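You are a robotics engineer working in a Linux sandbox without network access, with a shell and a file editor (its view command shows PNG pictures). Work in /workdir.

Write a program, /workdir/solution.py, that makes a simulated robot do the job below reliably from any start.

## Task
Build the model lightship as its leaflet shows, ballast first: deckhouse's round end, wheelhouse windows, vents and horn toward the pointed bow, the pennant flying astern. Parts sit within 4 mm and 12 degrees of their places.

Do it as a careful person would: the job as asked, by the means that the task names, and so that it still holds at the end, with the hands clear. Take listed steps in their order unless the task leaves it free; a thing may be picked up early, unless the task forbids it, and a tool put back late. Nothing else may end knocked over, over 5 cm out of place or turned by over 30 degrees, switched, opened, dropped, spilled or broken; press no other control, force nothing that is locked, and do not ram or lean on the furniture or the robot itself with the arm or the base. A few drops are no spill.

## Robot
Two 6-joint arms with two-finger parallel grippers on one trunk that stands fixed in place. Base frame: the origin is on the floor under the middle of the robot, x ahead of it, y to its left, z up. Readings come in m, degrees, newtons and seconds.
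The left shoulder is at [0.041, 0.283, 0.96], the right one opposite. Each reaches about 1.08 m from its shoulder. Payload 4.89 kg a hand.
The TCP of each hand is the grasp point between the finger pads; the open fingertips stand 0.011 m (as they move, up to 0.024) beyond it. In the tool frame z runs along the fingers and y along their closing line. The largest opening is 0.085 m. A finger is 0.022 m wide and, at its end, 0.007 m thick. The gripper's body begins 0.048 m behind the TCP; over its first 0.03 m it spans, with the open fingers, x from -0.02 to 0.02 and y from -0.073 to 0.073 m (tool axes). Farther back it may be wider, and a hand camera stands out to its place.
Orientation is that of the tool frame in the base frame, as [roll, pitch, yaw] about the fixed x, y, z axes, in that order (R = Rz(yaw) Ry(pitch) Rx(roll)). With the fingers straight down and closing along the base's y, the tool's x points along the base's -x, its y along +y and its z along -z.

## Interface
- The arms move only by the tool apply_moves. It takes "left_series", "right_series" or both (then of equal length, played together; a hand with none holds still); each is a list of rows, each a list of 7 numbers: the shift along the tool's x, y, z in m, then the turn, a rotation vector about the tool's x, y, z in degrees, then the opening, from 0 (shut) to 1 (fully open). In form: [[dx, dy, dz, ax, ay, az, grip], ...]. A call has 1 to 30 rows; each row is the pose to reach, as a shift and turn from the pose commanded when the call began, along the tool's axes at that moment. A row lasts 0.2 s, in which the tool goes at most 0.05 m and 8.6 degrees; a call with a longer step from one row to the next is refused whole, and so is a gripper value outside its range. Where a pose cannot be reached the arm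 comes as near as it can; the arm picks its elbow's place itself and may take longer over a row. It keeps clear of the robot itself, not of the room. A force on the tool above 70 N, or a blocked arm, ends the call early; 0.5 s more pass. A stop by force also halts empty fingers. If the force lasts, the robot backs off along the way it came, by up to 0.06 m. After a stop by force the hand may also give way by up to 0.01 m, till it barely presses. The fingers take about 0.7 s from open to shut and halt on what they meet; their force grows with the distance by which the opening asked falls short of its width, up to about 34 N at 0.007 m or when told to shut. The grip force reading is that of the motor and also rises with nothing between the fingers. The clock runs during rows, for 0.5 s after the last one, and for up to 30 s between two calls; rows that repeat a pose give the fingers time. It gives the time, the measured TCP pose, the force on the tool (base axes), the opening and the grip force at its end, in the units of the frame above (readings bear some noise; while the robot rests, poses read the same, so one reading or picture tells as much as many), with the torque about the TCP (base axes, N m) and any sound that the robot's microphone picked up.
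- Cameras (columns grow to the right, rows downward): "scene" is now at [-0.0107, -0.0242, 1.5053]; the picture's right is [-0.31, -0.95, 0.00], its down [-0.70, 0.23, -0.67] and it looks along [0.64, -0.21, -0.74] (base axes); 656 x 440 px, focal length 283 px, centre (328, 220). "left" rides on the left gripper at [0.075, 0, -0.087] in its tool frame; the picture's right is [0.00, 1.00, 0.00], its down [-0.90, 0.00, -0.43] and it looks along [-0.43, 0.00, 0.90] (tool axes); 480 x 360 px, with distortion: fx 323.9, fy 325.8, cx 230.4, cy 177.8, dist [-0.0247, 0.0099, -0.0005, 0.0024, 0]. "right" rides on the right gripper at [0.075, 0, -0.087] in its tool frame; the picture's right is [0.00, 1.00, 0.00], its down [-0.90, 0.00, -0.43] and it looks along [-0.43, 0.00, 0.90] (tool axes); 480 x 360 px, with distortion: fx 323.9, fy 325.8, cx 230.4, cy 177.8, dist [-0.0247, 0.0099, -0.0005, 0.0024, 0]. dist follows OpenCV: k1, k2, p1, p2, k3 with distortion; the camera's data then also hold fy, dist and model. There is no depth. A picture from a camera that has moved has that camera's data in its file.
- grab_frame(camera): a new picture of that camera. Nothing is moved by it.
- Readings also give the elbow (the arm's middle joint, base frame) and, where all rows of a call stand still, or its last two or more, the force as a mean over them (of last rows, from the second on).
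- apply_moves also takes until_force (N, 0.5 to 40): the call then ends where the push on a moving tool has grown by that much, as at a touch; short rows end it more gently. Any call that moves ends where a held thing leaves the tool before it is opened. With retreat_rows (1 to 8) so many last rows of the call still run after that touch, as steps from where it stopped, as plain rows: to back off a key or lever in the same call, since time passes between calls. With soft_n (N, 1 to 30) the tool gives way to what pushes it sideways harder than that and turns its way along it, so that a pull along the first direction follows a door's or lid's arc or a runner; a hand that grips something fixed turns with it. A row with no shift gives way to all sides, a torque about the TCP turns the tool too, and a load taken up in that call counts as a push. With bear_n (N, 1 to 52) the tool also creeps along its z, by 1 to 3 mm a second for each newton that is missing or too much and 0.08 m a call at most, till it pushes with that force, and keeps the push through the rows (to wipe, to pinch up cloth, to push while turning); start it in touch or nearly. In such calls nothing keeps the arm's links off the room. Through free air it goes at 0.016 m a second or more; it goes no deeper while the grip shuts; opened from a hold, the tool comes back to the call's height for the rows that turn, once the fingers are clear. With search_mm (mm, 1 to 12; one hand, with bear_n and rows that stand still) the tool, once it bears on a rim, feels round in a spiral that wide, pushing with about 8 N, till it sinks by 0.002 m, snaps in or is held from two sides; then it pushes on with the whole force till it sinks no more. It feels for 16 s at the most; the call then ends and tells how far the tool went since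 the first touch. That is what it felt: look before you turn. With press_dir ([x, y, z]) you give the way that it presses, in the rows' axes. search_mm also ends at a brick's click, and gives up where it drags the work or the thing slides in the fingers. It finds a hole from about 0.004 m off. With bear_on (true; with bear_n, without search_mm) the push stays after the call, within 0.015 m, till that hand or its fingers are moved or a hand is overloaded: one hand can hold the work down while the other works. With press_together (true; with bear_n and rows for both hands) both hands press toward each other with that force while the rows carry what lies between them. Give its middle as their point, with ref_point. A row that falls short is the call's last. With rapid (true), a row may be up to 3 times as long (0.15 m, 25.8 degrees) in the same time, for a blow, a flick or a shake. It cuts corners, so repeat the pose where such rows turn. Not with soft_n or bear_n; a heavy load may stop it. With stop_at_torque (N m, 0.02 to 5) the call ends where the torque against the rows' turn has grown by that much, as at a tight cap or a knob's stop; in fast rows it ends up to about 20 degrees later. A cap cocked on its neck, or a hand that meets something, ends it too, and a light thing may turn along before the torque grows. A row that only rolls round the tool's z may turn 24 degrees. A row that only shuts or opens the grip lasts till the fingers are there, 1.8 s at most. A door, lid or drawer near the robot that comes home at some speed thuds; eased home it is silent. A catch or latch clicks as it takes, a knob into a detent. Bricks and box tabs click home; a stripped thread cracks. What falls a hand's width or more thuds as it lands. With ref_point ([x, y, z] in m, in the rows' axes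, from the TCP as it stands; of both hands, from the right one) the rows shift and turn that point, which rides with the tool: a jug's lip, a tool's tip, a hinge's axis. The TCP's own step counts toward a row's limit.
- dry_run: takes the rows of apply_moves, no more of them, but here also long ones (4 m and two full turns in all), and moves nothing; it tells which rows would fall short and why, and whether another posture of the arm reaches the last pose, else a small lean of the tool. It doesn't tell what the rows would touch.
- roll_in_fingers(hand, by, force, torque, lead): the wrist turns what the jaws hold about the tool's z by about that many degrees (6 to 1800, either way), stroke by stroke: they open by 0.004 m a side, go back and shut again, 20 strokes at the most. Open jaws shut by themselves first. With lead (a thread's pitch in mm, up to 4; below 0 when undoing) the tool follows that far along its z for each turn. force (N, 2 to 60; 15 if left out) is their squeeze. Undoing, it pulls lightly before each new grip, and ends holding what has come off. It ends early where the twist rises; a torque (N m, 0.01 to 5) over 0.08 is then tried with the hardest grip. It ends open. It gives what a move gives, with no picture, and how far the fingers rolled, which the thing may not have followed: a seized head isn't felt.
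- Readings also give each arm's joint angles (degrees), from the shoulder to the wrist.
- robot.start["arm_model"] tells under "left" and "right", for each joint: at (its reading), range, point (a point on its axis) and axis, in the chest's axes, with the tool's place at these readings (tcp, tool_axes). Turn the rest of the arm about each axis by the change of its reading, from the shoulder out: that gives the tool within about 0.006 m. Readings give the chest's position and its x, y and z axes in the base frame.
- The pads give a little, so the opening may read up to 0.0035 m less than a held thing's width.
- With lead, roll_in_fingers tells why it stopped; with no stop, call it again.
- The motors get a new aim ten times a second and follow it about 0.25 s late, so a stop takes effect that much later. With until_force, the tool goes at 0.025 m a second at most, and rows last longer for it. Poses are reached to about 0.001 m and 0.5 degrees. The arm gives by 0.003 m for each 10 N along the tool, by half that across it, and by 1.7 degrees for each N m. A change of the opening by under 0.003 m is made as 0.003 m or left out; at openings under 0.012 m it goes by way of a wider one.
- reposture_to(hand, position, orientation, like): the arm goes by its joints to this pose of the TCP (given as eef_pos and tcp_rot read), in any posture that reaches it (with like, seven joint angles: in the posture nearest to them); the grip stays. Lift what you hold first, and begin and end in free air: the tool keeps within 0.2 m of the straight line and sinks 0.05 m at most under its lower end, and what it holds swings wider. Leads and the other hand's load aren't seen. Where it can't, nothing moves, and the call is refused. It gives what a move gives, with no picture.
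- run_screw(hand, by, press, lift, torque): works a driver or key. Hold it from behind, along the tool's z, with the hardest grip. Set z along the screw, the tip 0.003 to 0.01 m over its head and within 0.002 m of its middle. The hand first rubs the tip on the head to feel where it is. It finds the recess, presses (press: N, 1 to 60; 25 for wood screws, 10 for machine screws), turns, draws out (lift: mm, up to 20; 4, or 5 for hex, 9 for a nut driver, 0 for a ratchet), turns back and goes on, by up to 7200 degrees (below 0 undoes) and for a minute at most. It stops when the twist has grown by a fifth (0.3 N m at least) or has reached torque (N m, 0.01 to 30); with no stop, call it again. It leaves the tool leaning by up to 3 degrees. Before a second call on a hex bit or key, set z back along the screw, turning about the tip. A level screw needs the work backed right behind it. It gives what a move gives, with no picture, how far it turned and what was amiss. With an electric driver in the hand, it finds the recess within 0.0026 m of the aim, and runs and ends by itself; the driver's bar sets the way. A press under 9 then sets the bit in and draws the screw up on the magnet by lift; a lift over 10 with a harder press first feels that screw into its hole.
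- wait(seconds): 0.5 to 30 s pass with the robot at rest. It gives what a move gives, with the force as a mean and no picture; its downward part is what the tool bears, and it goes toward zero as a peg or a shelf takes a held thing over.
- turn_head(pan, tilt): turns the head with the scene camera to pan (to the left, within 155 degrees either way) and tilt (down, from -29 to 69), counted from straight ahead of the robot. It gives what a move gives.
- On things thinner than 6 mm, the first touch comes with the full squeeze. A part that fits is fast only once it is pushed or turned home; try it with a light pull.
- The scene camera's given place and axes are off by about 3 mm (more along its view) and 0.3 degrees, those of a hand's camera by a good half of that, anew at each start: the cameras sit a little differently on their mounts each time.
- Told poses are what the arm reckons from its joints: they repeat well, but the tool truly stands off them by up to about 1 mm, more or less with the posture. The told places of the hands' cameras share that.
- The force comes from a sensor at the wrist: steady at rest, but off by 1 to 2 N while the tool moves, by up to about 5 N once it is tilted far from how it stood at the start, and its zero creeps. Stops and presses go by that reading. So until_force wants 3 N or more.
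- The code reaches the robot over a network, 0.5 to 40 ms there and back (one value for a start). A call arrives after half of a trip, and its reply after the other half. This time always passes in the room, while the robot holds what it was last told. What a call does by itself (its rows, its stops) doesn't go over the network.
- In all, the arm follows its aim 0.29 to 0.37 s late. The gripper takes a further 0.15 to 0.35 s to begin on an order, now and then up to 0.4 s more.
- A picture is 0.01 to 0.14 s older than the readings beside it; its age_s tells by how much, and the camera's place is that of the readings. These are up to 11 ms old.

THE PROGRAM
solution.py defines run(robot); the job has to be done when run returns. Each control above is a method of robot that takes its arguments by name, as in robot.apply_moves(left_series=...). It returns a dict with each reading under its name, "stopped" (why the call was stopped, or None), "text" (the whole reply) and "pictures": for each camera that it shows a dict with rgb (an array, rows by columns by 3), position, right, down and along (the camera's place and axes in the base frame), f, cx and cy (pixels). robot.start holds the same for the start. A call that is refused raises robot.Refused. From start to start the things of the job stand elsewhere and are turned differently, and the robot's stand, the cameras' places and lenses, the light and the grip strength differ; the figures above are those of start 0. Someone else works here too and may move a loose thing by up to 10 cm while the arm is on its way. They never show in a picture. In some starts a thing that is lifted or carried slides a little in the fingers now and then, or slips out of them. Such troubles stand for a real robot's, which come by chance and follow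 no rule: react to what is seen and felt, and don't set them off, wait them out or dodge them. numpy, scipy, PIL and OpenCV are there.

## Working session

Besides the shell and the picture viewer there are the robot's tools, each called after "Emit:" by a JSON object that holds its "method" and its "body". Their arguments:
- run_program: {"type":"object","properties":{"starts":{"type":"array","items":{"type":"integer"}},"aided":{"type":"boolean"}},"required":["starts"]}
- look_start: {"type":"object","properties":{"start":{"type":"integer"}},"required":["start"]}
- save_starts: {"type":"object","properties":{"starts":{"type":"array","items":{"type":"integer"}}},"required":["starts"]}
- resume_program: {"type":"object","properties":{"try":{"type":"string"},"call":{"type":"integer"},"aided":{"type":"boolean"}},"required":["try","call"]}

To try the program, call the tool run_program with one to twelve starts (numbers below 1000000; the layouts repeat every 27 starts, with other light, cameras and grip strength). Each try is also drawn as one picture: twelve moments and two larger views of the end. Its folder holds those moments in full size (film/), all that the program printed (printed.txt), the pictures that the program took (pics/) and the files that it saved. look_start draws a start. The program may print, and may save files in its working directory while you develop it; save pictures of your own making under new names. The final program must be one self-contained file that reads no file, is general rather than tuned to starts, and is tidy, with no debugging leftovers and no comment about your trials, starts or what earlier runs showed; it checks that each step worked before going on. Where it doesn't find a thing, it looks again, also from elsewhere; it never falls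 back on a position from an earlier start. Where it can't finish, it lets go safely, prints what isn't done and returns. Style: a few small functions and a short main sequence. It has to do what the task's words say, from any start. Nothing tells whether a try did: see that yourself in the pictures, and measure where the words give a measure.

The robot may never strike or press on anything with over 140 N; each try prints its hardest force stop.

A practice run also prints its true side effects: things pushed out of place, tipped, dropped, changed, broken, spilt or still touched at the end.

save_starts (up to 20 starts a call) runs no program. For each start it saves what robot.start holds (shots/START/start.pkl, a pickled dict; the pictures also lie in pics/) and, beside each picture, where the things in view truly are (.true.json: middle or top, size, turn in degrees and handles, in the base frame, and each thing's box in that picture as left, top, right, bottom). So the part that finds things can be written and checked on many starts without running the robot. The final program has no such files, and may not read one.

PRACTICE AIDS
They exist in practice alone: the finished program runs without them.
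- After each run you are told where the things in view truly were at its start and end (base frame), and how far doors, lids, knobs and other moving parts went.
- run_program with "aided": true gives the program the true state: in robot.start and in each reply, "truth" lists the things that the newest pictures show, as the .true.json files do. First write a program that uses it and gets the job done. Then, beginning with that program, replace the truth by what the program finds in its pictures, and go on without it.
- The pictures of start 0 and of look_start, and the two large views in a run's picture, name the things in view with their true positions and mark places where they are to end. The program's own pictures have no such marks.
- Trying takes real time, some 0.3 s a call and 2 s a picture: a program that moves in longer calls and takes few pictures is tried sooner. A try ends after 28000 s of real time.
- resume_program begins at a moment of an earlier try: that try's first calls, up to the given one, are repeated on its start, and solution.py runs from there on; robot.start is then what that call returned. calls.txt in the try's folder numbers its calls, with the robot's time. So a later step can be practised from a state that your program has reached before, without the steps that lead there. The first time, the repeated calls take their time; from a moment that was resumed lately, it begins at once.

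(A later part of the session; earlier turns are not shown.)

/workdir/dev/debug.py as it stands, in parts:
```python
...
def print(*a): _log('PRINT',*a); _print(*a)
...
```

```bash
cd /workdir && cat src/k_job.py
```

```text
# ---------------------------------------------------------------- the job

# Where to feel for a seat whose rim a load has met, in steps ahead and aside.
PROBES = [(0, 0), (0, 0), (1, 0), (-1, 0), (0, 1), (0, -1), (0, 0), (2, 0), (-2, 0), (1, 1), (-1, -1), (1, -1), (-1, 1)]
PROBE_STEP = 1.7 * MM


class Stuck(Exception):
    """The job can't go on."""


class Builder:
    """Looks for the parts, takes them and seats them, with one arm at a time."""

    def __init__(self, robot):
        self.robot, self.bench = robot, Bench()
        self.arms = {arm.sign: arm for arm in (Arm(robot, 'left'), Arm(robot, 'right'))}
        self.arm = self.arms[1]

    def obstacles(self, *left_out):
        return Obstacles(self.bench.things(*left_out))

    def park(self, arm):
        if length(arm.pose[:3, 3] - arm.parking[:3, 3]) > 0.02:
            if self.bench.board is None:
                arm.go(straight(arm.pose, arm.parking))
            else:
                arm.travel(arm.parking, self.obstacles(), MAX_OPENING)

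    def use(self, sign):
        """Makes way for one arm by parking the other."""
        self.park(self.arms[-sign])
        self.arm = self.arms[sign]
        return self.arm

    def arm_for(self, point):
        """The arm on whose side a point lies; near the middle, the one that is at work."""
        return self.use(self.arm.sign if abs(point[1]) < 0.08 else 1 if point[1] > 0 else -1)

    # ---- looking

    def look(self, target, distance, count, *left_out):
        """Views of a point, from as many different directions."""
        arm, obstacles, views = self.arm_for(target), self.obstacles(), []
        for _ in range(count):
            options = [(cost + sum(max(0, 42 - angle(moved(tool, arm.mount[:3, 3]) - target, view.eye - target)) / 8
                                   for view in views), tool)
                       for cost, tool in arm.viewpoints(target, distance, self.bench.things(*left_out), obstacles)]
            if options:
                arm.travel(min(options, key=lambda option: option[0])[1], obstacles, MAX_OPENING)
                views.append(arm.view())
        return views

    def locate_board(self):
        """Finds the board with the head's camera; in doubt, anew with the arms out of its way."""
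        found = [find_board(View(self.robot.start['pictures']['scene']))] if self.bench.board is None else []
        for pan in (0, -15, 15):
            if all(edges < 0.65 for _, edges in found):
                self.stand_clear()
                self.robot.turn_head(pan=pan, tilt=45)
                found.append(find_board(View(self.robot.grab_frame(camera='scene')['pictures']['scene'])))
        board, edges = max(found, key=lambda result: result[1])
        if edges < 0.5:
            raise Mishap('the hull is not to be seen')
        self.bench.move_board(board)

    def survey(self, closely=False):
        """Looks over the whole board with the hands' cameras."""
        bench, views = self.bench, []
        columns, rows = (8, (-0.19, -0.06, 0.1)) if closely else (6, (-0.15, 0.07))
        for column, x in enumerate(np.linspace(-0.39, 0.39, columns)):
            for y in rows[::(-1) ** column]:
                spot = moved(bench.board, np.array([x, y, 0.02]))
                views += [(view, self.arm) for view in self.look(spot, 0.24 if closely else 0.32, 1)]
        if bench.measure_board([view for view, _ in views], (15, 15, 15, 0.2, 0.2, 1), (8, 4, 2, 1, 0.5)) < 0.55:
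            self.locate_board()
            raise Mishap('the board is not where it was thought to be')
        bench.update([arm.sight(view, bench) for view, arm in views])

    def study(self, target, distance, *left_out):
        """Two views of a point, in which the board is measured anew."""
        views = self.look(target, distance, 2, *left_out)
        if not views:
            raise Mishap('there is no place to look at it from')
        self.bench.measure_board(views, (1, 1, 1, 0.05, 0.05, 0.1), (2, 1, 0.5))
        return views

    def inspect(self, part, target, distance):
        """Looks for a part around a point."""
        views = self.study(target, distance, part)
        sights = [self.arm.sight(view, self.bench) for view in views]
        self.bench.update(sights, part)
        return sights

    def find(self, part):
        """Gets a close look at the part, searching ever wider if it is lost; returns those sights."""
        if part.offered:
            views = self.study(moved(self.bench.goal(part), part.kind.shape.middle), 0.2, part)
            self.measure_host(part.host, views)
            part.offered = self.bench.check_seat(part, views)
            if part.offered:
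                return [self.arm.sight(view, self.bench) for view in views]
        searches = [self.survey, lambda: self.survey(closely=True)]
        if part.pose is not None or part.last_seen is not None:
            searches.insert(0, lambda: self.inspect(part, part.last_seen, 0.33))
        for _ in range(9):
            if part.pose is not None:
                centre = part.centre
                sights = self.inspect(part, centre, 0.19 + 0.6 * part.kind.shape.radius)
                if part.pose is not None and length(part.centre - centre) < 0.05:
                    return sights
            elif searches:
                searches.pop(0)()
        raise Stuck(f'the {part.kind.name} is not to be found')

    # ---- taking

    def confirm(self, part, pose, sights):
        """Checks with a last view that the part is still there; returns its pose as all the views show it."""
        shape, others = part.kind.shape, self.bench.on_ground(part)
        last = self.arm.sight(self.arm.view(), self.bench)
        last.expect(self.bench.placed(part))
        check = match(shape, pose, [last], others, (2, 2, 1, 2, 2, 4))
        if max(check.quality, check.edges) < 0.65 or length(moved(check.pose, shape.middle) - part.centre) > 3 * MM:
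            raise Mishap('it has moved')
        views = [sight.view for sight in self.bench.sights_of(part, sights)] + 2 * [last.view]
        return fit(shape, check.pose, views, (2, 2, 2, 3, 3, 4), others, (1, 0.5, 0.3))[0]

    def take(self, part, plan, sights):
        """Goes over the part, grasps it and lifts it."""
        arm, grasp = self.use(plan.sign), plan.grasp
        _, _, backed_off = tool_way(part.kind, levelled(plan.source @ grasp.pose, grasp.width))
        arm.travel(backed_off, self.obstacles(), grasp.width + 2 * PLAY)
        pose = self.confirm(part, plan.source, sights)
        tool, lifted, _ = tool_way(part.kind, levelled(pose @ grasp.pose, grasp.width))
        arm.slide(tool @ shift(z=-0.03))
        arm.go(straight(arm.pose, tool, 0.12) + [tool], until_force=10)
        off = moved(inverse(arm.pose), tool[:3, 3])
        arm.grip(0)
        if grasp.rough:
            grasp.width = arm.width
        if not max(MM, grasp.width - 4 * MM) < arm.width < grasp.width + 3 * MM:
            raise Mishap(f'the fingers shut to {arm.width / MM:.0f} mm, not on it')
        part.last_seen, part.pose, part.held = part.centre, None, True
        arm.load = Load(part, shift(off[0], 0, off[2]) @ inverse(grasp.pose), grasp, tool @ inverse(grasp.pose))
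        arm.slide(lifted, 0.3)

    # ---- placing

    def view_load(self):
        """A view of the load and of what lies beyond it, with the tool's pose."""
        view = self.arm.view()
        if not self.arm.holds():
            raise Mishap('it has slipped out')
        return view, self.arm.pose

    def measure_host(self, host, views):
        """Measures anew the part or board that is to take the load; returns how far it was off."""
        if host is None:
            before = self.bench.board
            self.bench.measure_board(views, (2, 2, 0.7, 0.1, 0.1, 0.3), (2, 1, 0.5, 0.3))
            return self.bench.board @ inverse(before)
        before = host.pose
        pose, edges = fit(host.kind.shape, before, views, (1.5, 1.5, 0.4, 0.5, 0.5, 1), self.bench.on_ground(host))
        if edges < 0.45:
            raise Mishap(f'the {host.kind.name} is not where it was')
        host.pose = pose
        return pose @ inverse(before)

    def aim(self, goal, host):
        """Hovers over the goal and measures both the load and its seat; returns the true goal."""
        arm, load, obstacles = self.arm, self.arm.load, self.obstacles()
        _, hover, _ = tool_way(load.kind, goal @ inverse(load.pose))
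        back = unit(hover[:3, 0] * (-1, -1, 0))
        asides = [shift(*(0.035 * way + 0.01 * UP)) @ hover
                  for way in (back, np.cross(back, UP), np.cross(UP, back), -back)]
        views = []
        for tool in [pose for pose in asides if arm.reaches(pose) and arm.gap(pose, obstacles) > 0.008][:1] + [hover]:
            if views:
                arm.slide(tool)
            else:
                arm.travel(tool, obstacles)
            views.append(self.view_load())
        load.measure([view.within(tool) for view, tool in views + views[-1:]])
        for view, tool in views:
            view.fingers.append((load.kind.shape, tool @ load.pose))
        return self.measure_host(host, [view for view, _ in views]) @ goal

    def lower(self, goal):
        """Lowers the load toward its goal until it bears; returns by how much it stays above it.

        If it has entered, or a chamfer pushes it aside, a firmer push follows that lead.
        """
        arm, depth = self.arm, self.arm.load.kind.depth * MM
        tool = goal @ inverse(arm.load.pose)
        above, below = shift(z=depth + 6 * MM) @ tool, shift(z=-6 * MM) @ tool
        if not arm.reaches(tool) or arm.gap(above, self.obstacles()) < 0.5 * MM:
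            raise Mishap('it sits in the fingers so that it cannot be placed')
        arm.go(straight(arm.pose, above, 0.4) + 2 * [above])
        arm.press(straight(arm.pose, below, 0.05), 7)
        *aside, left = (arm.pose - tool)[:3, 3]
        if left > 2 * MM and (left < depth - MM or length(aside) > 0.5 * MM):
            guided = shift(*aside) @ arm.pose
            arm.press([guided] + straight(guided, shift(z=-left - 6 * MM) @ guided, 0.04), 14)
        return arm.pose[2, 3] - tool[2, 3]

    def insert(self, goal):
        """Lowers the load into its seat; where it meets the rim, feels for the seat around there."""
        arm, load, highest = self.arm, self.arm.load, 0
        ahead = unit(arm.pose[:3, 0] * (1, 1, 0))
        for forth, aside in PROBES:
            left = self.lower(shift(*(PROBE_STEP * (forth * ahead + aside * np.cross(UP, ahead)))) @ goal)
            highest = max(highest, left)
            if left < max(3.5 * MM, highest - 0.75 * load.kind.depth * MM):
                return
            arm.slide(shift(z=load.kind.depth * MM + HOVER - left) @ arm.pose, 0.3)
            view, tool = self.view_load()
            load.measure(2 * [view.within(tool)], missed=True)
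        raise Mishap('it does not go into its seat')

    def let_go(self):
        arm, load = self.arm, self.arm.load
        load.part.pose, load.part.held, arm.load = arm.pose @ load.pose, False, None
        arm.grip(load.grasp.width + 2 * PLAY)
        arm.slide(arm.pose @ shift(z=-BACK_OFF), 0.4)

    def lay_down(self, pose):
        """Leaves the load where that takes no precision."""
        arm, load = self.arm, self.arm.load
        tool, hover, _ = tool_way(load.kind, levelled(pose @ inverse(load.pose), load.grasp.width))
        arm.travel(hover, self.obstacles())
        self.lower(tool @ load.pose)
        self.let_go()

    def stand(self, pose, host=None):
        """Leaves the load upright, in a socket or on the mat."""
        self.insert(self.aim(pose, host))
        self.let_go()

    def recover(self):
        """Frees the hand after a mishap. A load goes back to where it was taken, or else straight down."""
        arm = self.arm
        arm.settle()
        if arm.holds():
            with suppress(Mishap, self.robot.Refused):
                arm.slide(shift(z=0.02) @ arm.pose, 0.3)
                self.lay_down(arm.load.source)
        if arm.holds():
            arm.follow(straight(arm.pose, shift(z=MAT_HEIGHT - arm.pose[2, 3]) @ arm.pose, 0.1), until_force=4)
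        if arm.load:
            part, arm.load = arm.load.part, None
            part.last_seen, part.held = arm.pose[:3, 3] * (1, 1, 0) + MAT_HEIGHT * UP, False
        arm.grip(max(arm.opening, arm.width + 2 * PLAY))
        arm.follow(straight(arm.pose, shift(z=0.04) @ arm.pose, 0.4))

    # ---- steps

    def deliver(self, part, plan, final):
        """Leaves the load at the plan's goal, and checks the seat if that is its place."""
        if final:
            part.offered = True
            self.stand(plan.goal, part.host)
            if self.bench.check_seat(part, [self.arm.view()]):
                self.bench.judge(part)
        else:
            put_down = self.stand if upright(plan.goal) and not plan.grasp.rough else self.lay_down
            put_down(plan.goal)
            part.stops += 1

    def advance(self, part):
        """Finds the part and moves it once: to its place, or to where it can be taken better."""
        sights = self.find(part)
        if self.bench.judge(part):
            return
        plan, final = plan_step(self.bench, part)
        if plan is None:
            raise Mishap('there is no way to grasp it')
        try:
            self.take(part, plan, sights)
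            self.deliver(part, plan, final)
        except Mishap:
            distrust(part.kind, plan.grasp)
            raise

    def seat(self, part):
        for _ in range(5):
            self.advance(part)
            if part.seated:
                return
        raise Mishap('it is still not in its place')

    def review(self):
        """Looks over the model, and notes any part that is no longer where it was left."""
        bench = self.bench
        for x in (-0.15, 0, 0.15):
            views = self.study(moved(bench.board, np.array([x, 0, 0.13])), 0.26, *bench.parts)
            for part in bench.parts:
                if part.kind is not BALLAST and abs(moved(inverse(bench.board), part.centre)[0] - x) < 0.075:
                    pose, edges = fit(part.kind.shape, part.pose, views, (1, 1, 1, 2, 2, 2), bench.on_ground(part))
                    part.seated = edges > 0.45 and length((pose - part.pose)[:3, 3]) < 4 * MM

    def stand_clear(self):
        for arm in self.arms.values():
            self.park(arm)

    def attempt(self, name, step, *arguments):
        """Does a step, freeing the hand and beginning it anew after each mishap."""
        for _ in range(10):
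            try:
                return step(*arguments)
            except (Mishap, self.robot.Refused) as mishap:
                print(f'{name}: {mishap}')
                with suppress(Mishap, self.robot.Refused):
                    self.recover()
        raise Stuck(f'too many mishaps with the {name}')

    def build(self):
        for part in self.bench.parts:
            if not part.seated:
                self.bench.prefer_forward(part)
                self.attempt(part.kind.name, self.seat, part)


def run(robot):
    builder = Builder(robot)
    try:
        builder.attempt('board', builder.locate_board)
        builder.attempt('survey', builder.survey)
        builder.build()
        builder.attempt('review', builder.review)
        builder.build()
    except Stuck as reason:
        print(f'Giving up: {reason}.')
    with suppress(Stuck):
        builder.attempt('parking', builder.stand_clear)
    left = [part.kind.name for part in builder.bench.parts if not part.seated]
    print(f'Not in place: {", ".join(left)}.' if left else 'The lightship is built.')
```

Emit:
{"method": "run_program", "body": {"starts": [335,338,340,342,345,347], "aided": false}}

```text
start 335: the program ran to its end; ended at 887 s after 502 calls; force stops 0; side effects: none; picture: runs/036_start335/film.png
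truly, at the start (base frame, m): ballast block middle [0.927, 0.309, 0.762], turned -98.0 degrees; deckhouse middle [0.733, -0.356, 0.761], turned 60.0 degrees; blue pennant middle [0.779, 0.277, 0.783], turned 65.0 degrees; skylight middle [0.579, 0.256, 0.756], turned 14.0 degrees; mast middle [0.682, 0.385, 0.814], turned -94.0 degrees; lifeboat middle [0.594, 0.117, 0.762], turned 130.0 degrees; cowl vent middle [0.685, 0.059, 0.77], turned 30.0 degrees; ship funnel middle [0.854, -0.074, 0.782], turned 178.0 degrees; cowl vent middle [0.686, -0.17, 0.77], turned 31.0 degrees; wheelhouse middle [0.846, -0.363, 0.77], turned 178.0 degrees; mast middle [0.629, -0.363, 0.815], turned -94.0 degrees; fog horn middle [0.856, -0.286, 0.756], turned 93.0 degrees; windlass middle [0.577, -0.236, 0.764], turned -110.0 degrees; masthead lantern middle [0.635, 0.302, 0.764], turned -139.0 degrees; masthead lantern middle [0.59, 0.419, 0.758], turned 162.0 degrees; lightship hull middle [0.775, 0.008, 0.791], turned -94.0 degrees
truly, at the end (base frame, m): deckhouse middle [0.775, 0.007, 0.841], turned -94.0 degrees; blue pennant middle [0.789, 0.207, 0.851], turned -94.0 degrees; skylight middle [0.786, 0.155, 0.83], turned -95.0 degrees; mast middle [0.783, 0.115, 0.874], turned -124.0 degrees; lifeboat middle [0.78, 0.066, 0.86], turned 86.0 degrees; cowl vent middle [0.777, 0.03, 0.868], turned -95.0 degrees; ship funnel middle [0.775, 0.003, 0.88], turned -173.0 degrees; cowl vent middle [0.773, -0.021, 0.868], turned -96.0 degrees; wheelhouse middle [0.77, -0.054, 0.868], turned -94.0 degrees; mast middle [0.768, -0.1, 0.874], turned -81.0 degrees; fog horn middle [0.769, -0.06, 0.9], turned -94.0 degrees; windlass middle [0.764, -0.147, 0.833], turned -94.0 degrees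; masthead lantern middle [0.768, -0.1, 0.947], turned -54.0 degrees; masthead lantern middle [0.783, 0.115, 0.947], turned 132.0 degrees
fog horn: the right arm stopped short: stopped in row 4 (right hand): the held thing left the tool; the commanded pose is now the measured one
The lightship is built.

start 338: the program ran to its end; ended at 786 s after 471 calls; force stops 0; side effects: none; picture: runs/036_start338/film.png
truly, at the start (base frame, m): ballast block middle [0.905, 0.139, 0.762], turned -49.0 degrees; deckhouse middle [0.808, -0.502, 0.761], turned 137.0 degrees; blue pennant middle [0.551, 0.071, 0.777], turned -156.0 degrees; skylight middle [0.744, 0.064, 0.762], turned -114.0 degrees; mast middle [0.636, 0.184, 0.814], turned -96.0 degrees; lifeboat middle [0.565, -0.132, 0.762], turned 9.0 degrees; cowl vent middle [0.815, -0.033, 0.77], turned 159.0 degrees; ship funnel middle [0.628, -0.575, 0.782], turned -121.0 degrees; cowl vent middle [0.519, -0.43, 0.77], turned 17.0 degrees; wheelhouse middle [0.522, -0.335, 0.77], turned 105.0 degrees; mast middle [0.559, -0.562, 0.815], turned -96.0 degrees; fog horn middle [0.54, -0.261, 0.756], turned 157.0 degrees; windlass middle [0.625, -0.501, 0.765], turned -146.0 degrees; masthead lantern middle [0.835, 0.063, 0.764], turned 58.0 degrees; masthead lantern middle [0.673, 0.087, 0.764], turned -159.0 degrees; lightship hull middle [0.717, -0.196, 0.791], turned -96.0 degrees
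truly, at the end (base frame, m): deckhouse middle [0.718, -0.195, 0.841], turned -96.0 degrees; blue pennant middle [0.738, 0.003, 0.851], turned -96.0 degrees; skylight middle [0.733, -0.049, 0.83], turned -96.0 degrees; mast middle [0.728, -0.088, 0.874], turned -123.0 degrees; lifeboat middle [0.725, -0.136, 0.86], turned 84.0 degrees; cowl vent middle [0.721, -0.173, 0.868], turned -96.0 degrees; ship funnel middle [0.718, -0.2, 0.88], turned -84.0 degrees; cowl vent middle [0.715, -0.224, 0.868], turned -95.0 degrees; wheelhouse middle [0.711, -0.257, 0.868], turned -96.0 degrees; mast middle [0.706, -0.303, 0.874], turned -77.0 degrees; fog horn middle [0.71, -0.262, 0.9], turned -96.0 degrees; windlass middle [0.701, -0.35, 0.833], turned -96.0 degrees; masthead lantern middle [0.706, -0.303, 0.947], turned 138.0 degrees; masthead lantern middle [0.728, -0.088, 0.947], turned -171.0 degrees
The lightship is built.

start 340: the program ran to its end; ended at 1963 s after 844 calls; force stops 0; side effects: none; picture: runs/036_start340/film.png
truly, at the start (base frame, m): ballast block middle [0.589, 0.445, 0.761], turned 142.0 degrees; deckhouse middle [0.93, -0.309, 0.761], turned 2.0 degrees; blue pennant middle [0.596, 0.294, 0.777], turned -132.0 degrees; skylight middle [0.905, 0.299, 0.762], turned -53.0 degrees; mast middle [0.665, 0.399, 0.814], turned -85.0 degrees; lifeboat middle [0.665, 0.028, 0.762], turned 36.0 degrees; cowl vent middle [0.651, 0.167, 0.77], turned 19.0 degrees; ship funnel middle [0.642, -0.351, 0.776], turned -117.0 degrees; cowl vent middle [0.791, -0.292, 0.771], turned -17.0 degrees; wheelhouse middle [0.658, -0.296, 0.77], turned -171.0 degrees; mast middle [0.73, -0.348, 0.815], turned -85.0 degrees; fog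 horn middle [0.954, -0.242, 0.756], turned -54.0 degrees; windlass middle [0.605, 0.05, 0.758], turned -28.0 degrees; masthead lantern middle [0.913, 0.383, 0.764], turned -118.0 degrees; masthead lantern middle [0.704, 0.367, 0.764], turned 167.0 degrees; blue child t-shirt middle [0.751, 0.587, 0.762], its own corners (two of the hem, then the upper outer ends) [[0.703, 0.559, 0.743], [0.755, 0.593, 0.742], [0.789, 0.528, 0.741], [0.698, 0.697, 0.741]], the middle of its top edge [0.794, 0.626, 0.742], 22% lying open
truly, at the end (base frame, m): deckhouse middle [0.817, 0.041, 0.841], turned -85.0 degrees; blue pennant middle [0.8, 0.24, 0.851], turned -85.0 degrees; skylight middle [0.804, 0.188, 0.83], turned -85.0 degrees; mast middle [0.808, 0.148, 0.874], turned -107.0 degrees; lifeboat middle [0.812, 0.1, 0.86], turned -85.0 degrees; cowl vent middle [0.815, 0.063, 0.868], turned -85.0 degrees; ship funnel middle [0.817, 0.037, 0.88], turned -168.0 degrees; cowl vent middle [0.82, 0.012, 0.868], turned -85.0 degrees; wheelhouse middle [0.822, -0.021, 0.868], turned -84.0 degrees; mast middle [0.826, -0.067, 0.874], turned -62.0 degrees; fog horn middle [0.822, -0.027, 0.9], turned -84.0 degrees; windlass middle [0.83, -0.114, 0.833], turned -85.0 degrees; masthead lantern middle [0.826, -0.067, 0.947], turned -141.0 degrees; masthead lantern middle [0.808, 0.148, 0.947], turned 154.0 degrees
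lifeboat: it has moved
lifeboat: it is still not in its place
lifeboat: the fingers shut to 0 mm, not on it
lifeboat: the fingers shut to 0 mm, not on it
The lightship is built.

start 342: the program ran to its end; ended at 793 s after 464 calls; force stops 0; side effects: none; picture: runs/036_start342/film.png
truly, at the start (base frame, m): ballast block middle [0.536, 0.028, 0.759], turned -99.0 degrees; deckhouse middle [0.841, -0.467, 0.761], turned -154.0 degrees; blue pennant middle [0.617, 0.175, 0.783], turned -148.0 degrees; skylight middle [0.791, 0.152, 0.762], turned 17.0 degrees; mast middle [0.638, 0.25, 0.814], turned -92.0 degrees; lifeboat middle [0.603, -0.141, 0.762], turned 75.0 degrees; cowl vent middle [0.594, 0.048, 0.77], turned 81.0 degrees; ship funnel middle [0.535, -0.24, 0.776], turned 45.0 degrees; cowl vent middle [0.577, 0.109, 0.77], turned -138.0 degrees; wheelhouse middle [0.681, -0.503, 0.77], turned -119.0 degrees; mast middle [0.618, -0.5, 0.815], turned -92.0 degrees; fog horn middle [0.566, -0.295, 0.756], turned 111.0 degrees; windlass middle [0.719, -0.425, 0.765], turned 98.0 degrees; masthead lantern middle [0.678, 0.204, 0.764], turned -80.0 degrees; masthead lantern middle [0.89, 0.156, 0.764], turned -66.0 degrees; lightship hull middle [0.748, -0.123, 0.791], turned -92.0 degrees
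truly, at the end (base frame, m): deckhouse middle [0.749, -0.123, 0.841], turned -92.0 degrees; blue pennant middle [0.754, 0.077, 0.851], turned -92.0 degrees; skylight middle [0.752, 0.024, 0.83], turned -92.0 degrees; mast middle [0.751, -0.015, 0.874], turned -117.0 degrees; lifeboat middle [0.75, -0.064, 0.86], turned 89.0 degrees; cowl vent middle [0.748, -0.151, 0.868], turned -90.0 degrees; ship funnel middle [0.748, -0.126, 0.88], turned 100.0 degrees; cowl vent middle [0.749, -0.1, 0.868], turned -92.0 degrees; wheelhouse middle [0.747, -0.184, 0.868], turned -92.0 degrees; mast middle [0.745, -0.231, 0.874], turned -69.0 degrees; fog horn middle [0.746, -0.19, 0.9], turned -92.0 degrees; windlass middle [0.744, -0.278, 0.833], turned 88.0 degrees; masthead lantern middle [0.751, -0.015, 0.947], turned -84.0 degrees; masthead lantern middle [0.745, -0.231, 0.947], turned -110.0 degrees
The lightship is built.

start 345: the program ran to its end; ended at 859 s after 495 calls; force stops 0; side effects: none; picture: runs/036_start345/film.png
truly, at the start (base frame, m): ballast block middle [0.85, 0.125, 0.762], turned -127.0 degrees; deckhouse middle [0.865, -0.482, 0.761], turned 76.0 degrees; blue pennant middle [0.757, 0.113, 0.783], turned -90.0 degrees; skylight middle [0.659, 0.095, 0.762], turned -60.0 degrees; mast middle [0.707, 0.234, 0.814], turned -95.0 degrees; lifeboat middle [0.689, 0.024, 0.77], turned -95.0 degrees; cowl vent middle [0.677, -0.162, 0.77], turned -10.0 degrees; ship funnel middle [0.75, -0.498, 0.782], turned 168.0 degrees; cowl vent middle [0.709, -0.383, 0.771], turned -173.0 degrees; wheelhouse middle [0.599, -0.456, 0.77], turned 20.0 degrees; mast middle [0.643, -0.514, 0.815], turned -95.0 degrees; fog horn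 middle [0.714, -0.457, 0.756], turned 43.0 degrees; windlass middle [0.578, -0.198, 0.758], turned -116.0 degrees; masthead lantern middle [0.787, 0.178, 0.764], turned -11.0 degrees; masthead lantern middle [0.901, 0.073, 0.764], turned -125.0 degrees; blue child t-shirt middle [0.823, 0.404, 0.762], its own corners (two of the hem, then the upper outer ends) [[0.771, 0.385, 0.743], [0.828, 0.41, 0.742], [0.851, 0.34, 0.741], [0.789, 0.523, 0.741]], the middle of its top edge [0.872, 0.435, 0.742], 22% lying open
truly, at the end (base frame, m): deckhouse middle [0.796, -0.145, 0.841], turned -95.0 degrees; blue pennant middle [0.812, 0.054, 0.851], turned -95.0 degrees; skylight middle [0.807, 0.002, 0.83], turned -95.0 degrees; mast middle [0.804, -0.037, 0.874], turned -4.0 degrees; lifeboat middle [0.8, -0.086, 0.86], turned -95.0 degrees; cowl vent middle [0.798, -0.124, 0.868], turned -95.0 degrees; ship funnel middle [0.796, -0.15, 0.88], turned -171.0 degrees; cowl vent middle [0.793, -0.174, 0.868], turned -94.0 degrees; wheelhouse middle [0.79, -0.207, 0.868], turned -95.0 degrees; mast middle [0.785, -0.253, 0.874], turned -68.0 degrees; fog horn middle [0.79, -0.212, 0.9], turned -95.0 degrees; windlass middle [0.781, -0.299, 0.833], turned -95.0 degrees; masthead lantern middle [0.804, -0.038, 0.947], turned 67.0 degrees; masthead lantern middle [0.786, -0.253, 0.947], turned -86.0 degrees
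The lightship is built.

start 347: the program ran to its end; ended at 823 s after 469 calls; force stops 0; side effects: none; picture: runs/036_start347/film.png
truly, at the start (base frame, m): ballast block middle [0.626, 0.146, 0.762], turned -49.0 degrees; deckhouse middle [0.732, -0.493, 0.761], turned 89.0 degrees; blue pennant middle [0.654, 0.219, 0.783], turned -93.0 degrees; skylight middle [0.918, 0.16, 0.762], turned 167.0 degrees; mast middle [0.697, 0.258, 0.814], turned -96.0 degrees; lifeboat middle [0.682, -0.08, 0.762], turned -117.0 degrees; cowl vent middle [0.61, 0.095, 0.77], turned -19.0 degrees; ship funnel middle [0.857, -0.405, 0.782], turned -177.0 degrees; cowl vent middle [0.817, -0.442, 0.771], turned -87.0 degrees; wheelhouse middle [0.562, -0.278, 0.763], turned 66.0 degrees; mast middle [0.621, -0.488, 0.815], turned -96.0 degrees; fog horn middle [0.676, -0.5, 0.756], turned 45.0 degrees; windlass middle [0.561, -0.414, 0.764], turned -133.0 degrees; masthead lantern middle [0.719, 0.166, 0.764], turned -72.0 degrees; masthead lantern middle [0.846, 0.203, 0.764], turned 170.0 degrees; lightship hull middle [0.779, -0.123, 0.791], turned -96.0 degrees
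truly, at the end (base frame, m): deckhouse middle [0.779, -0.123, 0.841], turned -96.0 degrees; blue pennant middle [0.799, 0.077, 0.851], turned -96.0 degrees; skylight middle [0.794, 0.024, 0.83], turned 84.0 degrees; mast middle [0.79, -0.016, 0.874], turned -115.0 degrees; lifeboat middle [0.786, -0.064, 0.86], turned -96.0 degrees; cowl vent middle [0.781, -0.101, 0.868], turned -96.0 degrees; ship funnel middle [0.779, -0.127, 0.88], turned -164.0 degrees; wheelhouse middle [0.772, -0.184, 0.868], turned -96.0 degrees; mast middle [0.768, -0.23, 0.874], turned -62.0 degrees; fog horn middle [0.771, -0.19, 0.9], turned -96.0 degrees; windlass middle [0.763, -0.276, 0.833], turned -96.0 degrees; masthead lantern middle [0.768, -0.229, 0.947], turned -56.0 degrees; masthead lantern middle [0.789, -0.016, 0.947], turned 152.0 degrees
The lightship is built.
```

View /workdir/runs/036_start347/film.png

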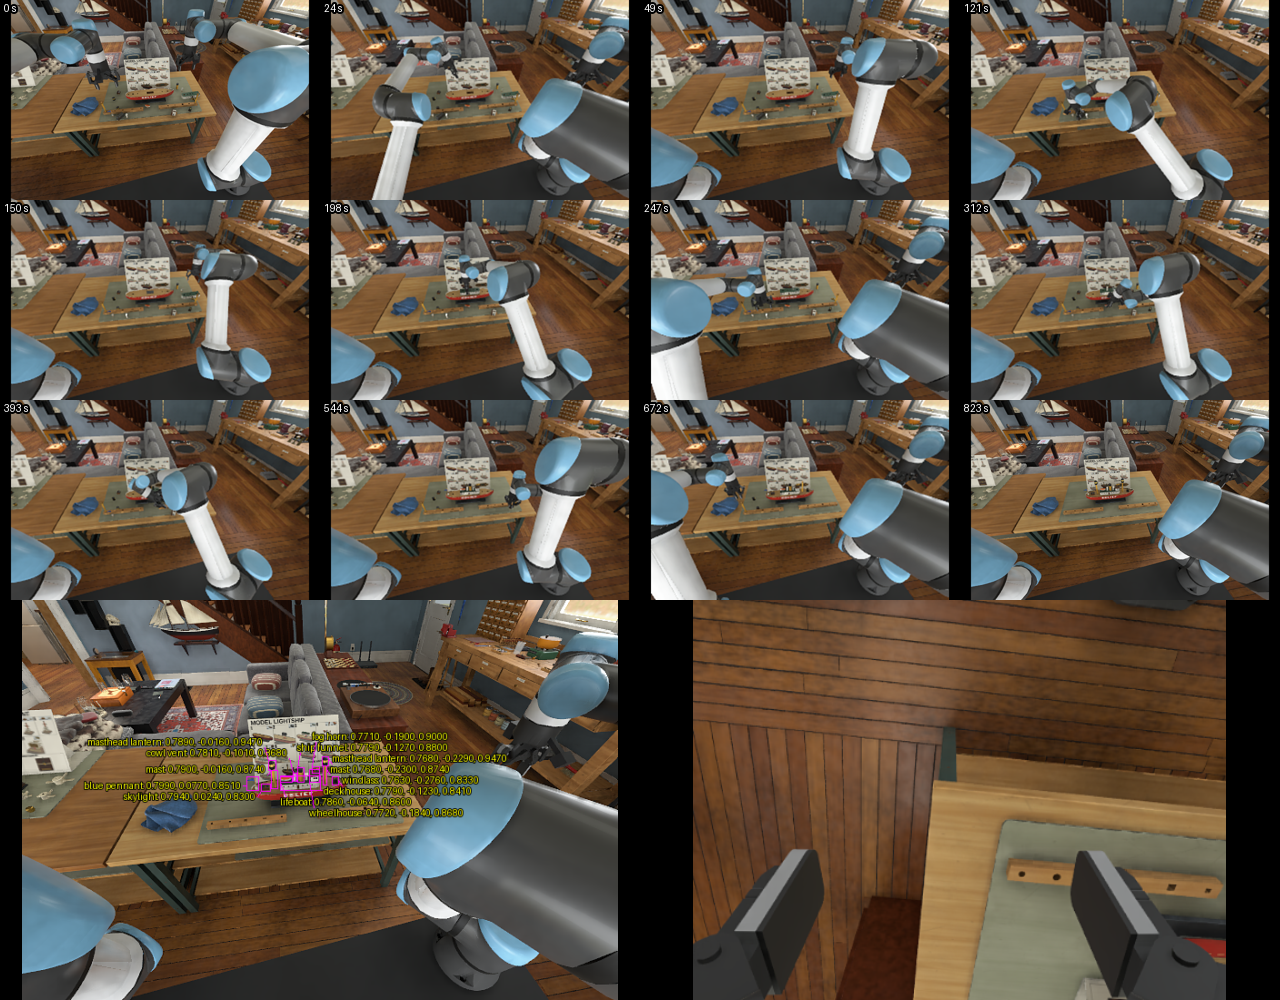

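```bash
cd /workdir; ls runs/036_start347 runs/036_start347/film; ls runs/036_start347/pics | tail -16; cat runs/036_start340/printed.txt; ls runs/036_start340/pics | wc -l; df -h . | tail -1
```

```text
runs/036_start347:
calls.txt
film
film.png
pics
printed.txt
solution.py

runs/036_start347/film:
00_0s.png
01_24s.png
02_49s.png
03_121s.png
04_150s.png
05_198s.png
06_247s.png
07_312s.png
08_393s.png
09_544s.png
10_672s.png
11_823s.png
488_left.json
488_left.png
494_left.json
494_left.png
497_left.json
497_left.png
501_left.json
501_left.png
506_right.json
506_right.png
509_right.json
509_right.png
512_right.json
512_right.png
515_right.json
515_right.png
lifeboat: it has moved
lifeboat: it is still not in its place
lifeboat: the fingers shut to 0 mm, not on it
lifeboat: the fingers shut to 0 mm, not on it
The lightship is built.
342
/dev/vda        252G  4.7G   77G   6% /
```

```bash
cd /workdir && python -c "
from PIL import Image
import glob
fs=sorted(glob.glob('runs/036_start347/pics/*.png'))[-6:]
print(fs)
W=Image.new('RGB',(1440,720))
for i,f in enumerate(fs): W.paste(Image.open(f).rotate(180),(480*(i%3),360*(i//3)))
W.save('/tmp/m.png')"
```

```text
['runs/036_start347/pics/497_left.png', 'runs/036_start347/pics/501_left.png', 'runs/036_start347/pics/506_right.png', 'runs/036_start347/pics/509_right.png', 'runs/036_start347/pics/512_right.png', 'runs/036_start347/pics/515_right.png']
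```

View /tmp/m.png

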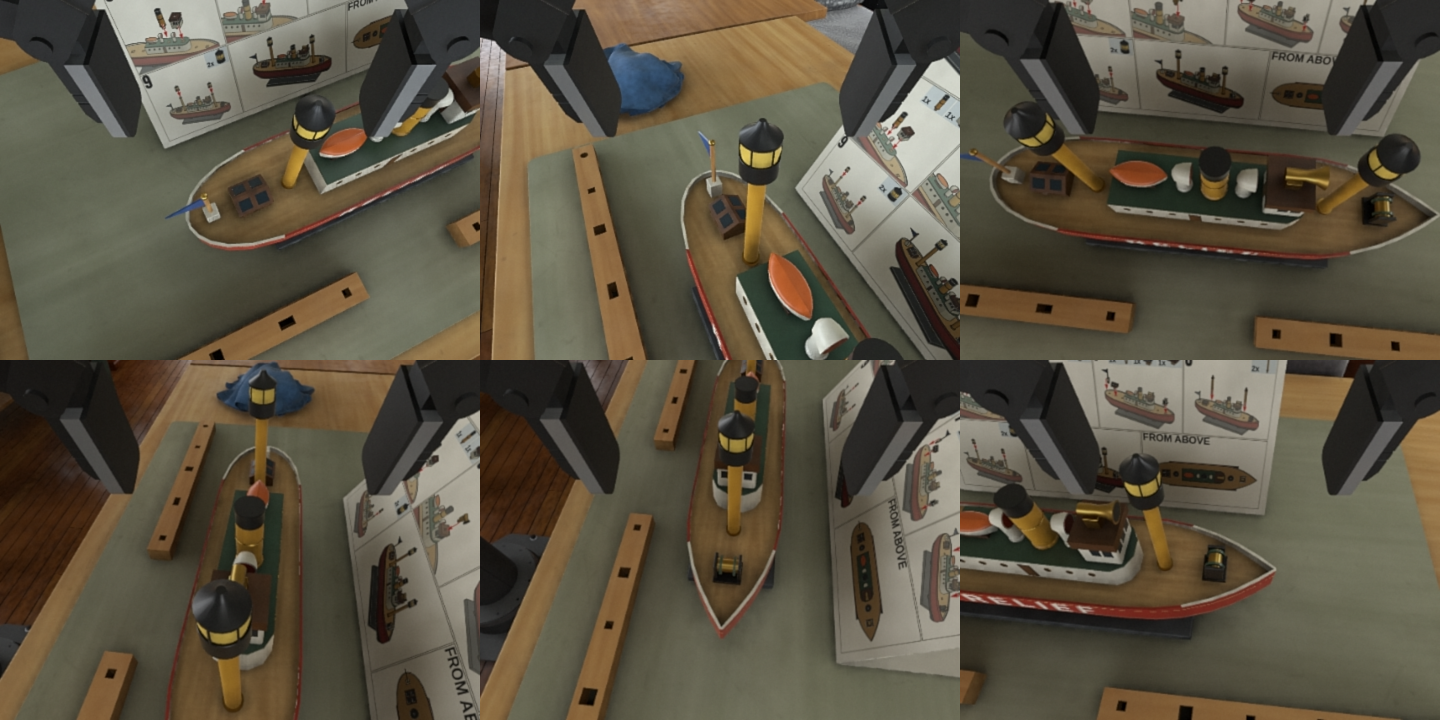

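```bash
cd /workdir && ls runs/036_start340/pics/*.png | xargs -n1 basename | tr '\n' ' '; echo; sed -n '1,6p' runs/036_start340/calls.txt | cut -c1-200; cat src/i_plan.py
```

```text
000_left.png 000_right.png 000_scene.png 005_left.png 009_left.png 012_left.png 016_left.png 019_left.png 023_left.png 026_left.png 030_left.png 037_right.png 040_right.png 044_right.png 047_right.png 052_left.png 056_left.png 060_left.png 069_left.png 072_left.png 080_left.png 086_right.png 090_right.png 094_right.png 103_right.png 107_right.png 114_right.png 117_right.png 121_right.png 124_right.png 132_right.png 136_right.png 141_right.png 148_right.png 154_left.png 157_left.png 162_left.png 171_left.png 174_left.png 180_left.png 184_left.png 187_left.png 194_right.png 200_right.png 203_right.png 207_right.png 210_right.png 215_right.png 230_right.png 233_right.png 237_right.png 249_right.png 253_right.png 257_right.png 270_right.png 274_right.png 280_left.png 295_left.png 298_left.png 305_right.png 321_right.png 324_right.png 328_right.png 341_right.png 344_right.png 348_right.png 361_right.png 364_right.png 368_right.png 382_right.png 385_right.png 391_left.png 401_left.png 404_left.png 411_right.png 424_right.png 427_right.png 431_right.png 444_right.png 447_right.png 451_right.png 464_right.png 467_right.png 471_right.png 485_right.png 488_right.png 494_left.png 504_left.png 507_left.png 514_right.png 530_left.png 533_left.png 537_left.png 545_left.png 549_left.png 557_left.png 560_left.png 566_right.png 573_right.png 576_right.png 584_right.png 587_right.png 591_right.png 594_right.png 601_right.png 604_right.png 610_right.png 613_right.png 616_right.png 619_right.png 627_right.png 630_right.png 636_right.png 640_right.png 643_right.png 646_right.png 660_right.png 663_right.png 666_right.png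 674_right.png 677_right.png 685_right.png 690_left.png 693_left.png 696_left.png 703_left.png 706_left.png 712_left.png 715_left.png 718_left.png 723_right.png 732_right.png 735_right.png 742_right.png 748_left.png 751_left.png 754_left.png 761_left.png 764_left.png 769_left.png 776_left.png 780_right.png 783_right.png 787_right.png 794_right.png 797_right.png 803_right.png 808_left.png 811_left.png 814_left.png 821_left.png 824_left.png 830_left.png 833_left.png 836_left.png 839_left.png 847_left.png 850_left.png 856_left.png 859_left.png 862_left.png 865_left.png 872_left.png 875_left.png 881_left.png 884_left.png 887_left.png 890_left.png 893_left.png 898_right.png 901_right.png 
1 6.3 s apply_moves
2 7.9 s apply_moves
3 8.9 s wait
4 8.9 s grab_frame
5 10.9 s apply_moves
6 12.0 s wait
# ---------------------------------------------------------------- choosing a grasp

@dataclass
class Grasp:
    """The tool's pose and the pinched point in a part's frame, and the part's width there.

    rough: whether the part may turn as the fingers shut, so that it can only be laid down.
    """
    pose: np.ndarray
    centre: np.ndarray
    width: float
    cost: float
    rough: bool = False


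@dataclass
class Plan:
    """One arm's way to take a part from source to goal."""
    sign: int
    grasp: Grasp
    source: np.ndarray
    goal: np.ndarray
    cost: float


@cache
def grasps(kind):
    """The ways to hold a part without touching it but with the pads."""
    shape, found = kind.shape, []
    foot = shape.corners[shape.corners[:, 2] < shape.low[2] + 0.1 * MM] + 5 * MM * UP
    for rank, (centre, axis, width) in enumerate(kind.grips):
        centre, width = np.array(centre) * MM, width * MM
        spins = range(0, 180, 15) if axis == 'r' and kind.symmetry else [90 * (axis == 'x')]
        for spin, lean, flip in product(spins, range(0, 360, 15), (0, 180)):
            way = shift(*centre) @ turn('xz', (90 * (axis == 'z'), spin)) @ turn('zy', (flip, lean))
            for (depth, shallow), aside in product(((13, 0), (8, 0.6), (5, 2), (3, 5)), (0, -4, 4, -7, 7)):
                pose = way @ shift(aside * MM, 0, depth * MM - fingertip(width))
                if gap_to_boxes(moved(inverse(pose), shape.skin), hand_boxes(width + 2 * MM, PLAY), MM) > 0:
                    eye = moved(pose, HAND_EYE)
                    blind = kind.rolls and np.all(shape.cast(eye, unit(foot - eye))[0] < length(foot - eye) - 3 * MM)
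                    cost = 0.8 * min(rank, 3) + shallow + 0.04 * aside ** 2 + 5 * blind
                    found.append(Grasp(pose, centre, width, cost))
    return found


def rough_grasps(part):
    """Grasps from above across a part just as it lies; the best have their two contacts opposite."""
    shape, found = part.kind.shape, []
    ground = moved(part.pose, shape.corners)[:, 2].min()
    for yaw, aside, (lean, rise) in product(range(0, 360, 10), np.arange(-shape.radius, shape.radius, 4 * MM),
                                            ((0, 1.2), (0, 8), (-20, 5), (20, 5), (-40, 8.3), (40, 8.3))):
        tips = shift(*part.centre[:2], ground + rise * MM) @ turn('z', yaw) @ shift(aside) @ turn('y', 180 + lean)
        points = moved(inverse(tips) @ part.pose, shape.edge)
        points = points[(np.abs(points[:, 0]) < 11 * MM) & (points[:, 2] < -MM)]
        low, high = points[:, 1].min(initial=1), points[:, 1].max(initial=-1)
        one, other = (points[(np.abs(points[:, 1] - side) < 0.4 * MM) & (np.abs(points[:, 0]) < 8 * MM)
                             & (points[:, 2] < -3.5 * MM)] for side in (low, high))
        if len(one) and len(other) and 3 * MM < high - low < MAX_OPENING - 2 * PLAY:
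            way, width, pinch = inverse(part.pose) @ tips, round(high - low, 3), (one.mean(0) + other.mean(0)) / 2
            skew = length((one[:, None] - other)[..., ::2]).min() / width
            cost = 10 * skew + 100 * (width + length(moved(way, pinch) - shape.centre_of_mass))
            found.append(Grasp(way @ shift(0, pinch[1], -fingertip(width)), moved(way, pinch), width, cost, rough=True))
    return found


def distrust(kind, failed):
    """Makes a grasp that has failed, and those like it, less welcome."""
    for grasp in grasps(kind):
        if grasp.width == failed.width and angle(grasp.pose[:3, 2], failed.pose[:3, 2]) < 20:
            grasp.cost *= 1.3
    failed.cost += 0.5


def look_alikes(kind, pose):
    """The poses in which the part looks as it does in this one."""
    return np.array([pose @ turn('z', a) for a in range(0, 360, 360 // kind.symmetry if kind.symmetry else 15)])


def awkwardness(tools):
    """A cost for tool poses: of leaning, of rolling the fingers, and of having the camera underneath."""
    lean, roll = angle(tools[..., :3, 2], -UP), np.abs(tools[..., 2, 1])
    cost = (lean / 35) ** 2 + 6 * roll ** 2 + 0.6 * np.maximum(-tools[..., 2, 0], 0)
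    return np.where((lean < 80) & (roll < 0.8), cost, np.inf)


def levelled(tool, width):
    """The tool with its fingers level, if they nearly are; shutting then sets the part straight."""
    slope = np.cross(UP, tool[:3, 1]) * tool[2, 1] * (abs(tool[2, 1]) < 0.3)
    return nudged(tool, np.append(np.zeros(3), slope), moved(tool, (fingertip(width) - 4 * MM) * UP))


def tool_way(kind, tool):
    """The tool at a part, raised with it, and backed off from it."""
    return [tool, shift(z=kind.depth * MM + HOVER) @ tool, tool @ shift(z=-BACK_OFF)]


class Surroundings:
    """What is around a part. The fingers may all but touch the ground, but want room from the rest."""

    def __init__(self, bench, part):
        self.ground, self.rest = Obstacles(bench.fixtures('table', 'mat')), Obstacles(bench.on_ground(part))

    def trouble(self, sign, way, width):
        """A cost for working along this way of the tool: of stretching, of twisting and of little room."""
        joints = np.array([solve_joints(sign, pose) for pose in way])
        margin, gap = np.minimum(joints - JOINT_RANGE[0], JOINT_RANGE[1] - joints).min(), 5 * MM
        if margin < 2 or (rise := self.ground.hand_gap(way[0], width, PLAY, 3 * MM)) < 0.3 * MM:
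            return np.inf
        for pose in [*way, *(between(way[0], end, 0.5) for end in way[1:])]:
            gap = self.rest.hand_gap(pose, width, PLAY, gap)
            if gap < 1.2 * MM:
                return np.inf
        if min(things.arm_gap(sign, joints[0], 0.02) for things in (self.ground, self.rest)) < 0.01:
            return np.inf
        return 3 / margin + (joints[0, 5] / 200) ** 2 + 0.25 * ((5 - gap / MM) ** 2 + (3 - rise / MM) ** 2)


class Station:
    """A pose where a part is to be taken or left, and what each grasp costs there."""

    def __init__(self, kind, pose, around, options=None):
        self.kind, self.poses, self.around, self.known = kind, look_alikes(kind, pose), around, {}
        self.grasps = options or grasps(kind)
        self.tools = self.poses @ np.array([grasp.pose for grasp in self.grasps])[:, None]
        self.awkward = awkwardness(self.tools)

    @cached_property
    def arrival(self):
        """The station as a place to leave the part, which may be a little higher if it is to lie."""
        return self if upright(self.poses[0]) else Station(self.kind, shift(z=LEEWAY) @ self.poses[0], self.around)

    def cost(self, sign, index):
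        """The cost of that grasp for that arm, and the look-alike pose that suits it best."""
        if (sign, index) not in self.known:
            best, pose, awkward, width = np.inf, None, self.awkward[index], self.grasps[index].width
            for k in awkward.argsort():
                if awkward[k] < min(best, awkward.min() + 5):
                    way = tool_way(self.kind, levelled(self.tools[index, k], width))
                    cost = awkward[k] + self.around.trouble(sign, way, width)
                    best, pose = (cost, self.poses[k]) if cost < best else (best, pose)
            self.known[sign, index] = best, pose
        return self.known[sign, index]


def plan_move(source, goal, limit):
    """The best plan from one station to another that costs less than the limit, or None."""
    options, best = source.grasps, None
    least = np.array([grasp.cost for grasp in options]) + source.awkward.min(1) + goal.awkward.min(1)
    for index, sign in product(least.argsort(), (1, -1)):
        if least[index] > limit - 0.3:
            break
        cost, start = source.cost(sign, index)
        if cost + options[index].cost + goal.awkward[index].min() < limit:
            more, end = goal.cost(sign, index)
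            if cost + more + options[index].cost < limit:
                limit = cost + more + options[index].cost
                best = Plan(sign, options[index], start, end, limit)
    return best


def free_spots(bench, around):
    """Roomy places on the mat, near both arms."""
    points = moved(bench.board, grid(np.arange(-380, 381, 10), np.arange(-175, 100, 10), [15]) * MM)
    room = around.rest.gaps(points, 0.06)
    reach = np.max([length((points - SHOULDER * (1, sign, 1))[:, :2]) for sign in (1, -1)], 0)
    merit = room - 0.3 * np.maximum(reach - 0.83, 0) - (room < 0.03)
    for _ in range(3):
        spot = points[merit.argmax()]
        merit[length(points - spot) < 0.1] = -np.inf
        yield spot - 15 * MM * UP


def halts_in_racks(bench, part, around):
    """The free sockets in which a part can be left to take it anew."""
    kind, others = part.kind, Obstacles(bench.fixtures('hull', 'leaflet') + bench.placed(part))
    return [Station(kind, pose, around) for pose in bench.rack_seats(kind)
            if others.gap(moved(pose, kind.shape.skin), 0.01) > 4 * MM]


def halts_on_mat(kind, rests, spots, around):
    """The poses in which a part can be left at these spots to take it anew."""
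    poses = [standing(kind.shape, turn('z', yaw) @ rest, spot)
             for spot, rest, yaw in product(spots, rests, range(0, 360, 45))]
    return [Station(kind, pose, around) for pose in poses
            if around.rest.gap(moved(pose, kind.shape.skin), 0.01) > 4 * MM]


def plan_stop(source, goal, halts, limit):
    """The first of two moves to the goal that each cost less than the limit, or None."""
    best = None
    for halt in halts:
        first = plan_move(source, halt.arrival, limit)
        second = first and plan_move(goal, halt, min(limit, 15))
        if second:
            best, limit = first, max(first.cost, second.cost) - 1
    return best


def plan_detour(source, goal, halts):
    """The first move of the shortest chain of moves to the goal, or None. It is built from the goal back."""
    ends = {goal: 0}
    for _ in range(3):
        onward = {}
        for halt, (end, rest) in product(halts, ends.items()):
            if plan := plan_move(end, halt, min(14, onward.get(halt, np.inf) - rest)):
                onward[halt] = plan.cost + rest
        firsts = {plan.cost + onward[halt]: plan for halt in onward if (plan := plan_move(source, halt.arrival, 22))}
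        if firsts:
            return firsts[min(firsts)]
        ends = {halt.arrival: onward[halt] for halt in sorted(onward, key=onward.get)[:24]}
        halts = [halt for halt in halts if halt not in onward]
    return None


def plan_rough_move(part, halts, around):
    """A move that just lays a part down where it has room, or None."""
    options = rough_grasps(part)
    source = Station(part.kind, part.pose, around, options)
    plans = [plan_move(source, Station(part.kind, halt.arrival.poses[0], around, options), 30)
             for halt in halts if upright(part.pose) or not upright(halt.poses[0])]
    return min(filter(None, plans), key=lambda plan: plan.cost, default=None)


def plan_step(bench, part):
    """The next move for a part, and whether that seats it. It may take a stop on the way, each less gladly."""
    kind, around, impatience = part.kind, Surroundings(bench, part), 2 * part.stops
    sunk = -around.ground.gap(moved(part.pose, kind.shape.corners), 0)
    part.pose = shift(z=sunk) @ part.pose
    source, goal = Station(kind, part.pose, around), Station(kind, bench.goal(part), around)
    direct = plan_move(source, goal, 14 + impatience)
    if direct and direct.cost < 8 + impatience:
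        return direct, True
    spots = list(free_spots(bench, around))
    rests = ([] if kind in (HORN, MAST) else [np.eye(4)]) + ([] if upright(part.pose) else [tipped(part.pose[2, :3])])
    halts = halts_in_racks(bench, part, around) + halts_on_mat(kind, rests, spots, around)
    plan = plan_stop(source, goal, halts, direct.cost - 2 - impatience if direct else 20) or direct
    if plan:
        return plan, plan is direct
    halts += halts_on_mat(kind, [rest for rest in kind.rests[1:] if rest[2, 2] > -0.3], spots[:2], around)
    return plan_detour(source, goal, halts) or plan_rough_move(part, halts, around), False
```

```bash
cd /workdir && cat > /tmp/sheet.py <<'E'
import sys,glob
from PIL import Image, ImageDraw
run=sys.argv[1]; ns=sys.argv[2:]
cols=5 if len(ns)>12 else 4 if len(ns)>6 else 3
w=1500//cols; h=w*3//4
W=Image.new('RGB',(w*cols,h*((len(ns)+cols-1)//cols)))
for i,n in enumerate(ns):
    f=glob.glob(f'/workdir/runs/{run}/pics/{int(n):03d}_*.png')[0]
    im=Image.open(f).rotate(180).resize((w,h)); ImageDraw.Draw(im).text((4,4),f.split('/')[-1],fill='yellow')
    W.paste(im,(w*(i%cols),h*(i//cols)))
W.save('/tmp/m.png')
E
python /tmp/sheet.py 036_start340 200 207 215 230 237 249 257 270 280 295 305 321 328 341 348 361 368 382 391 401 411 424 431 444 451
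```

```text
(no output)
```

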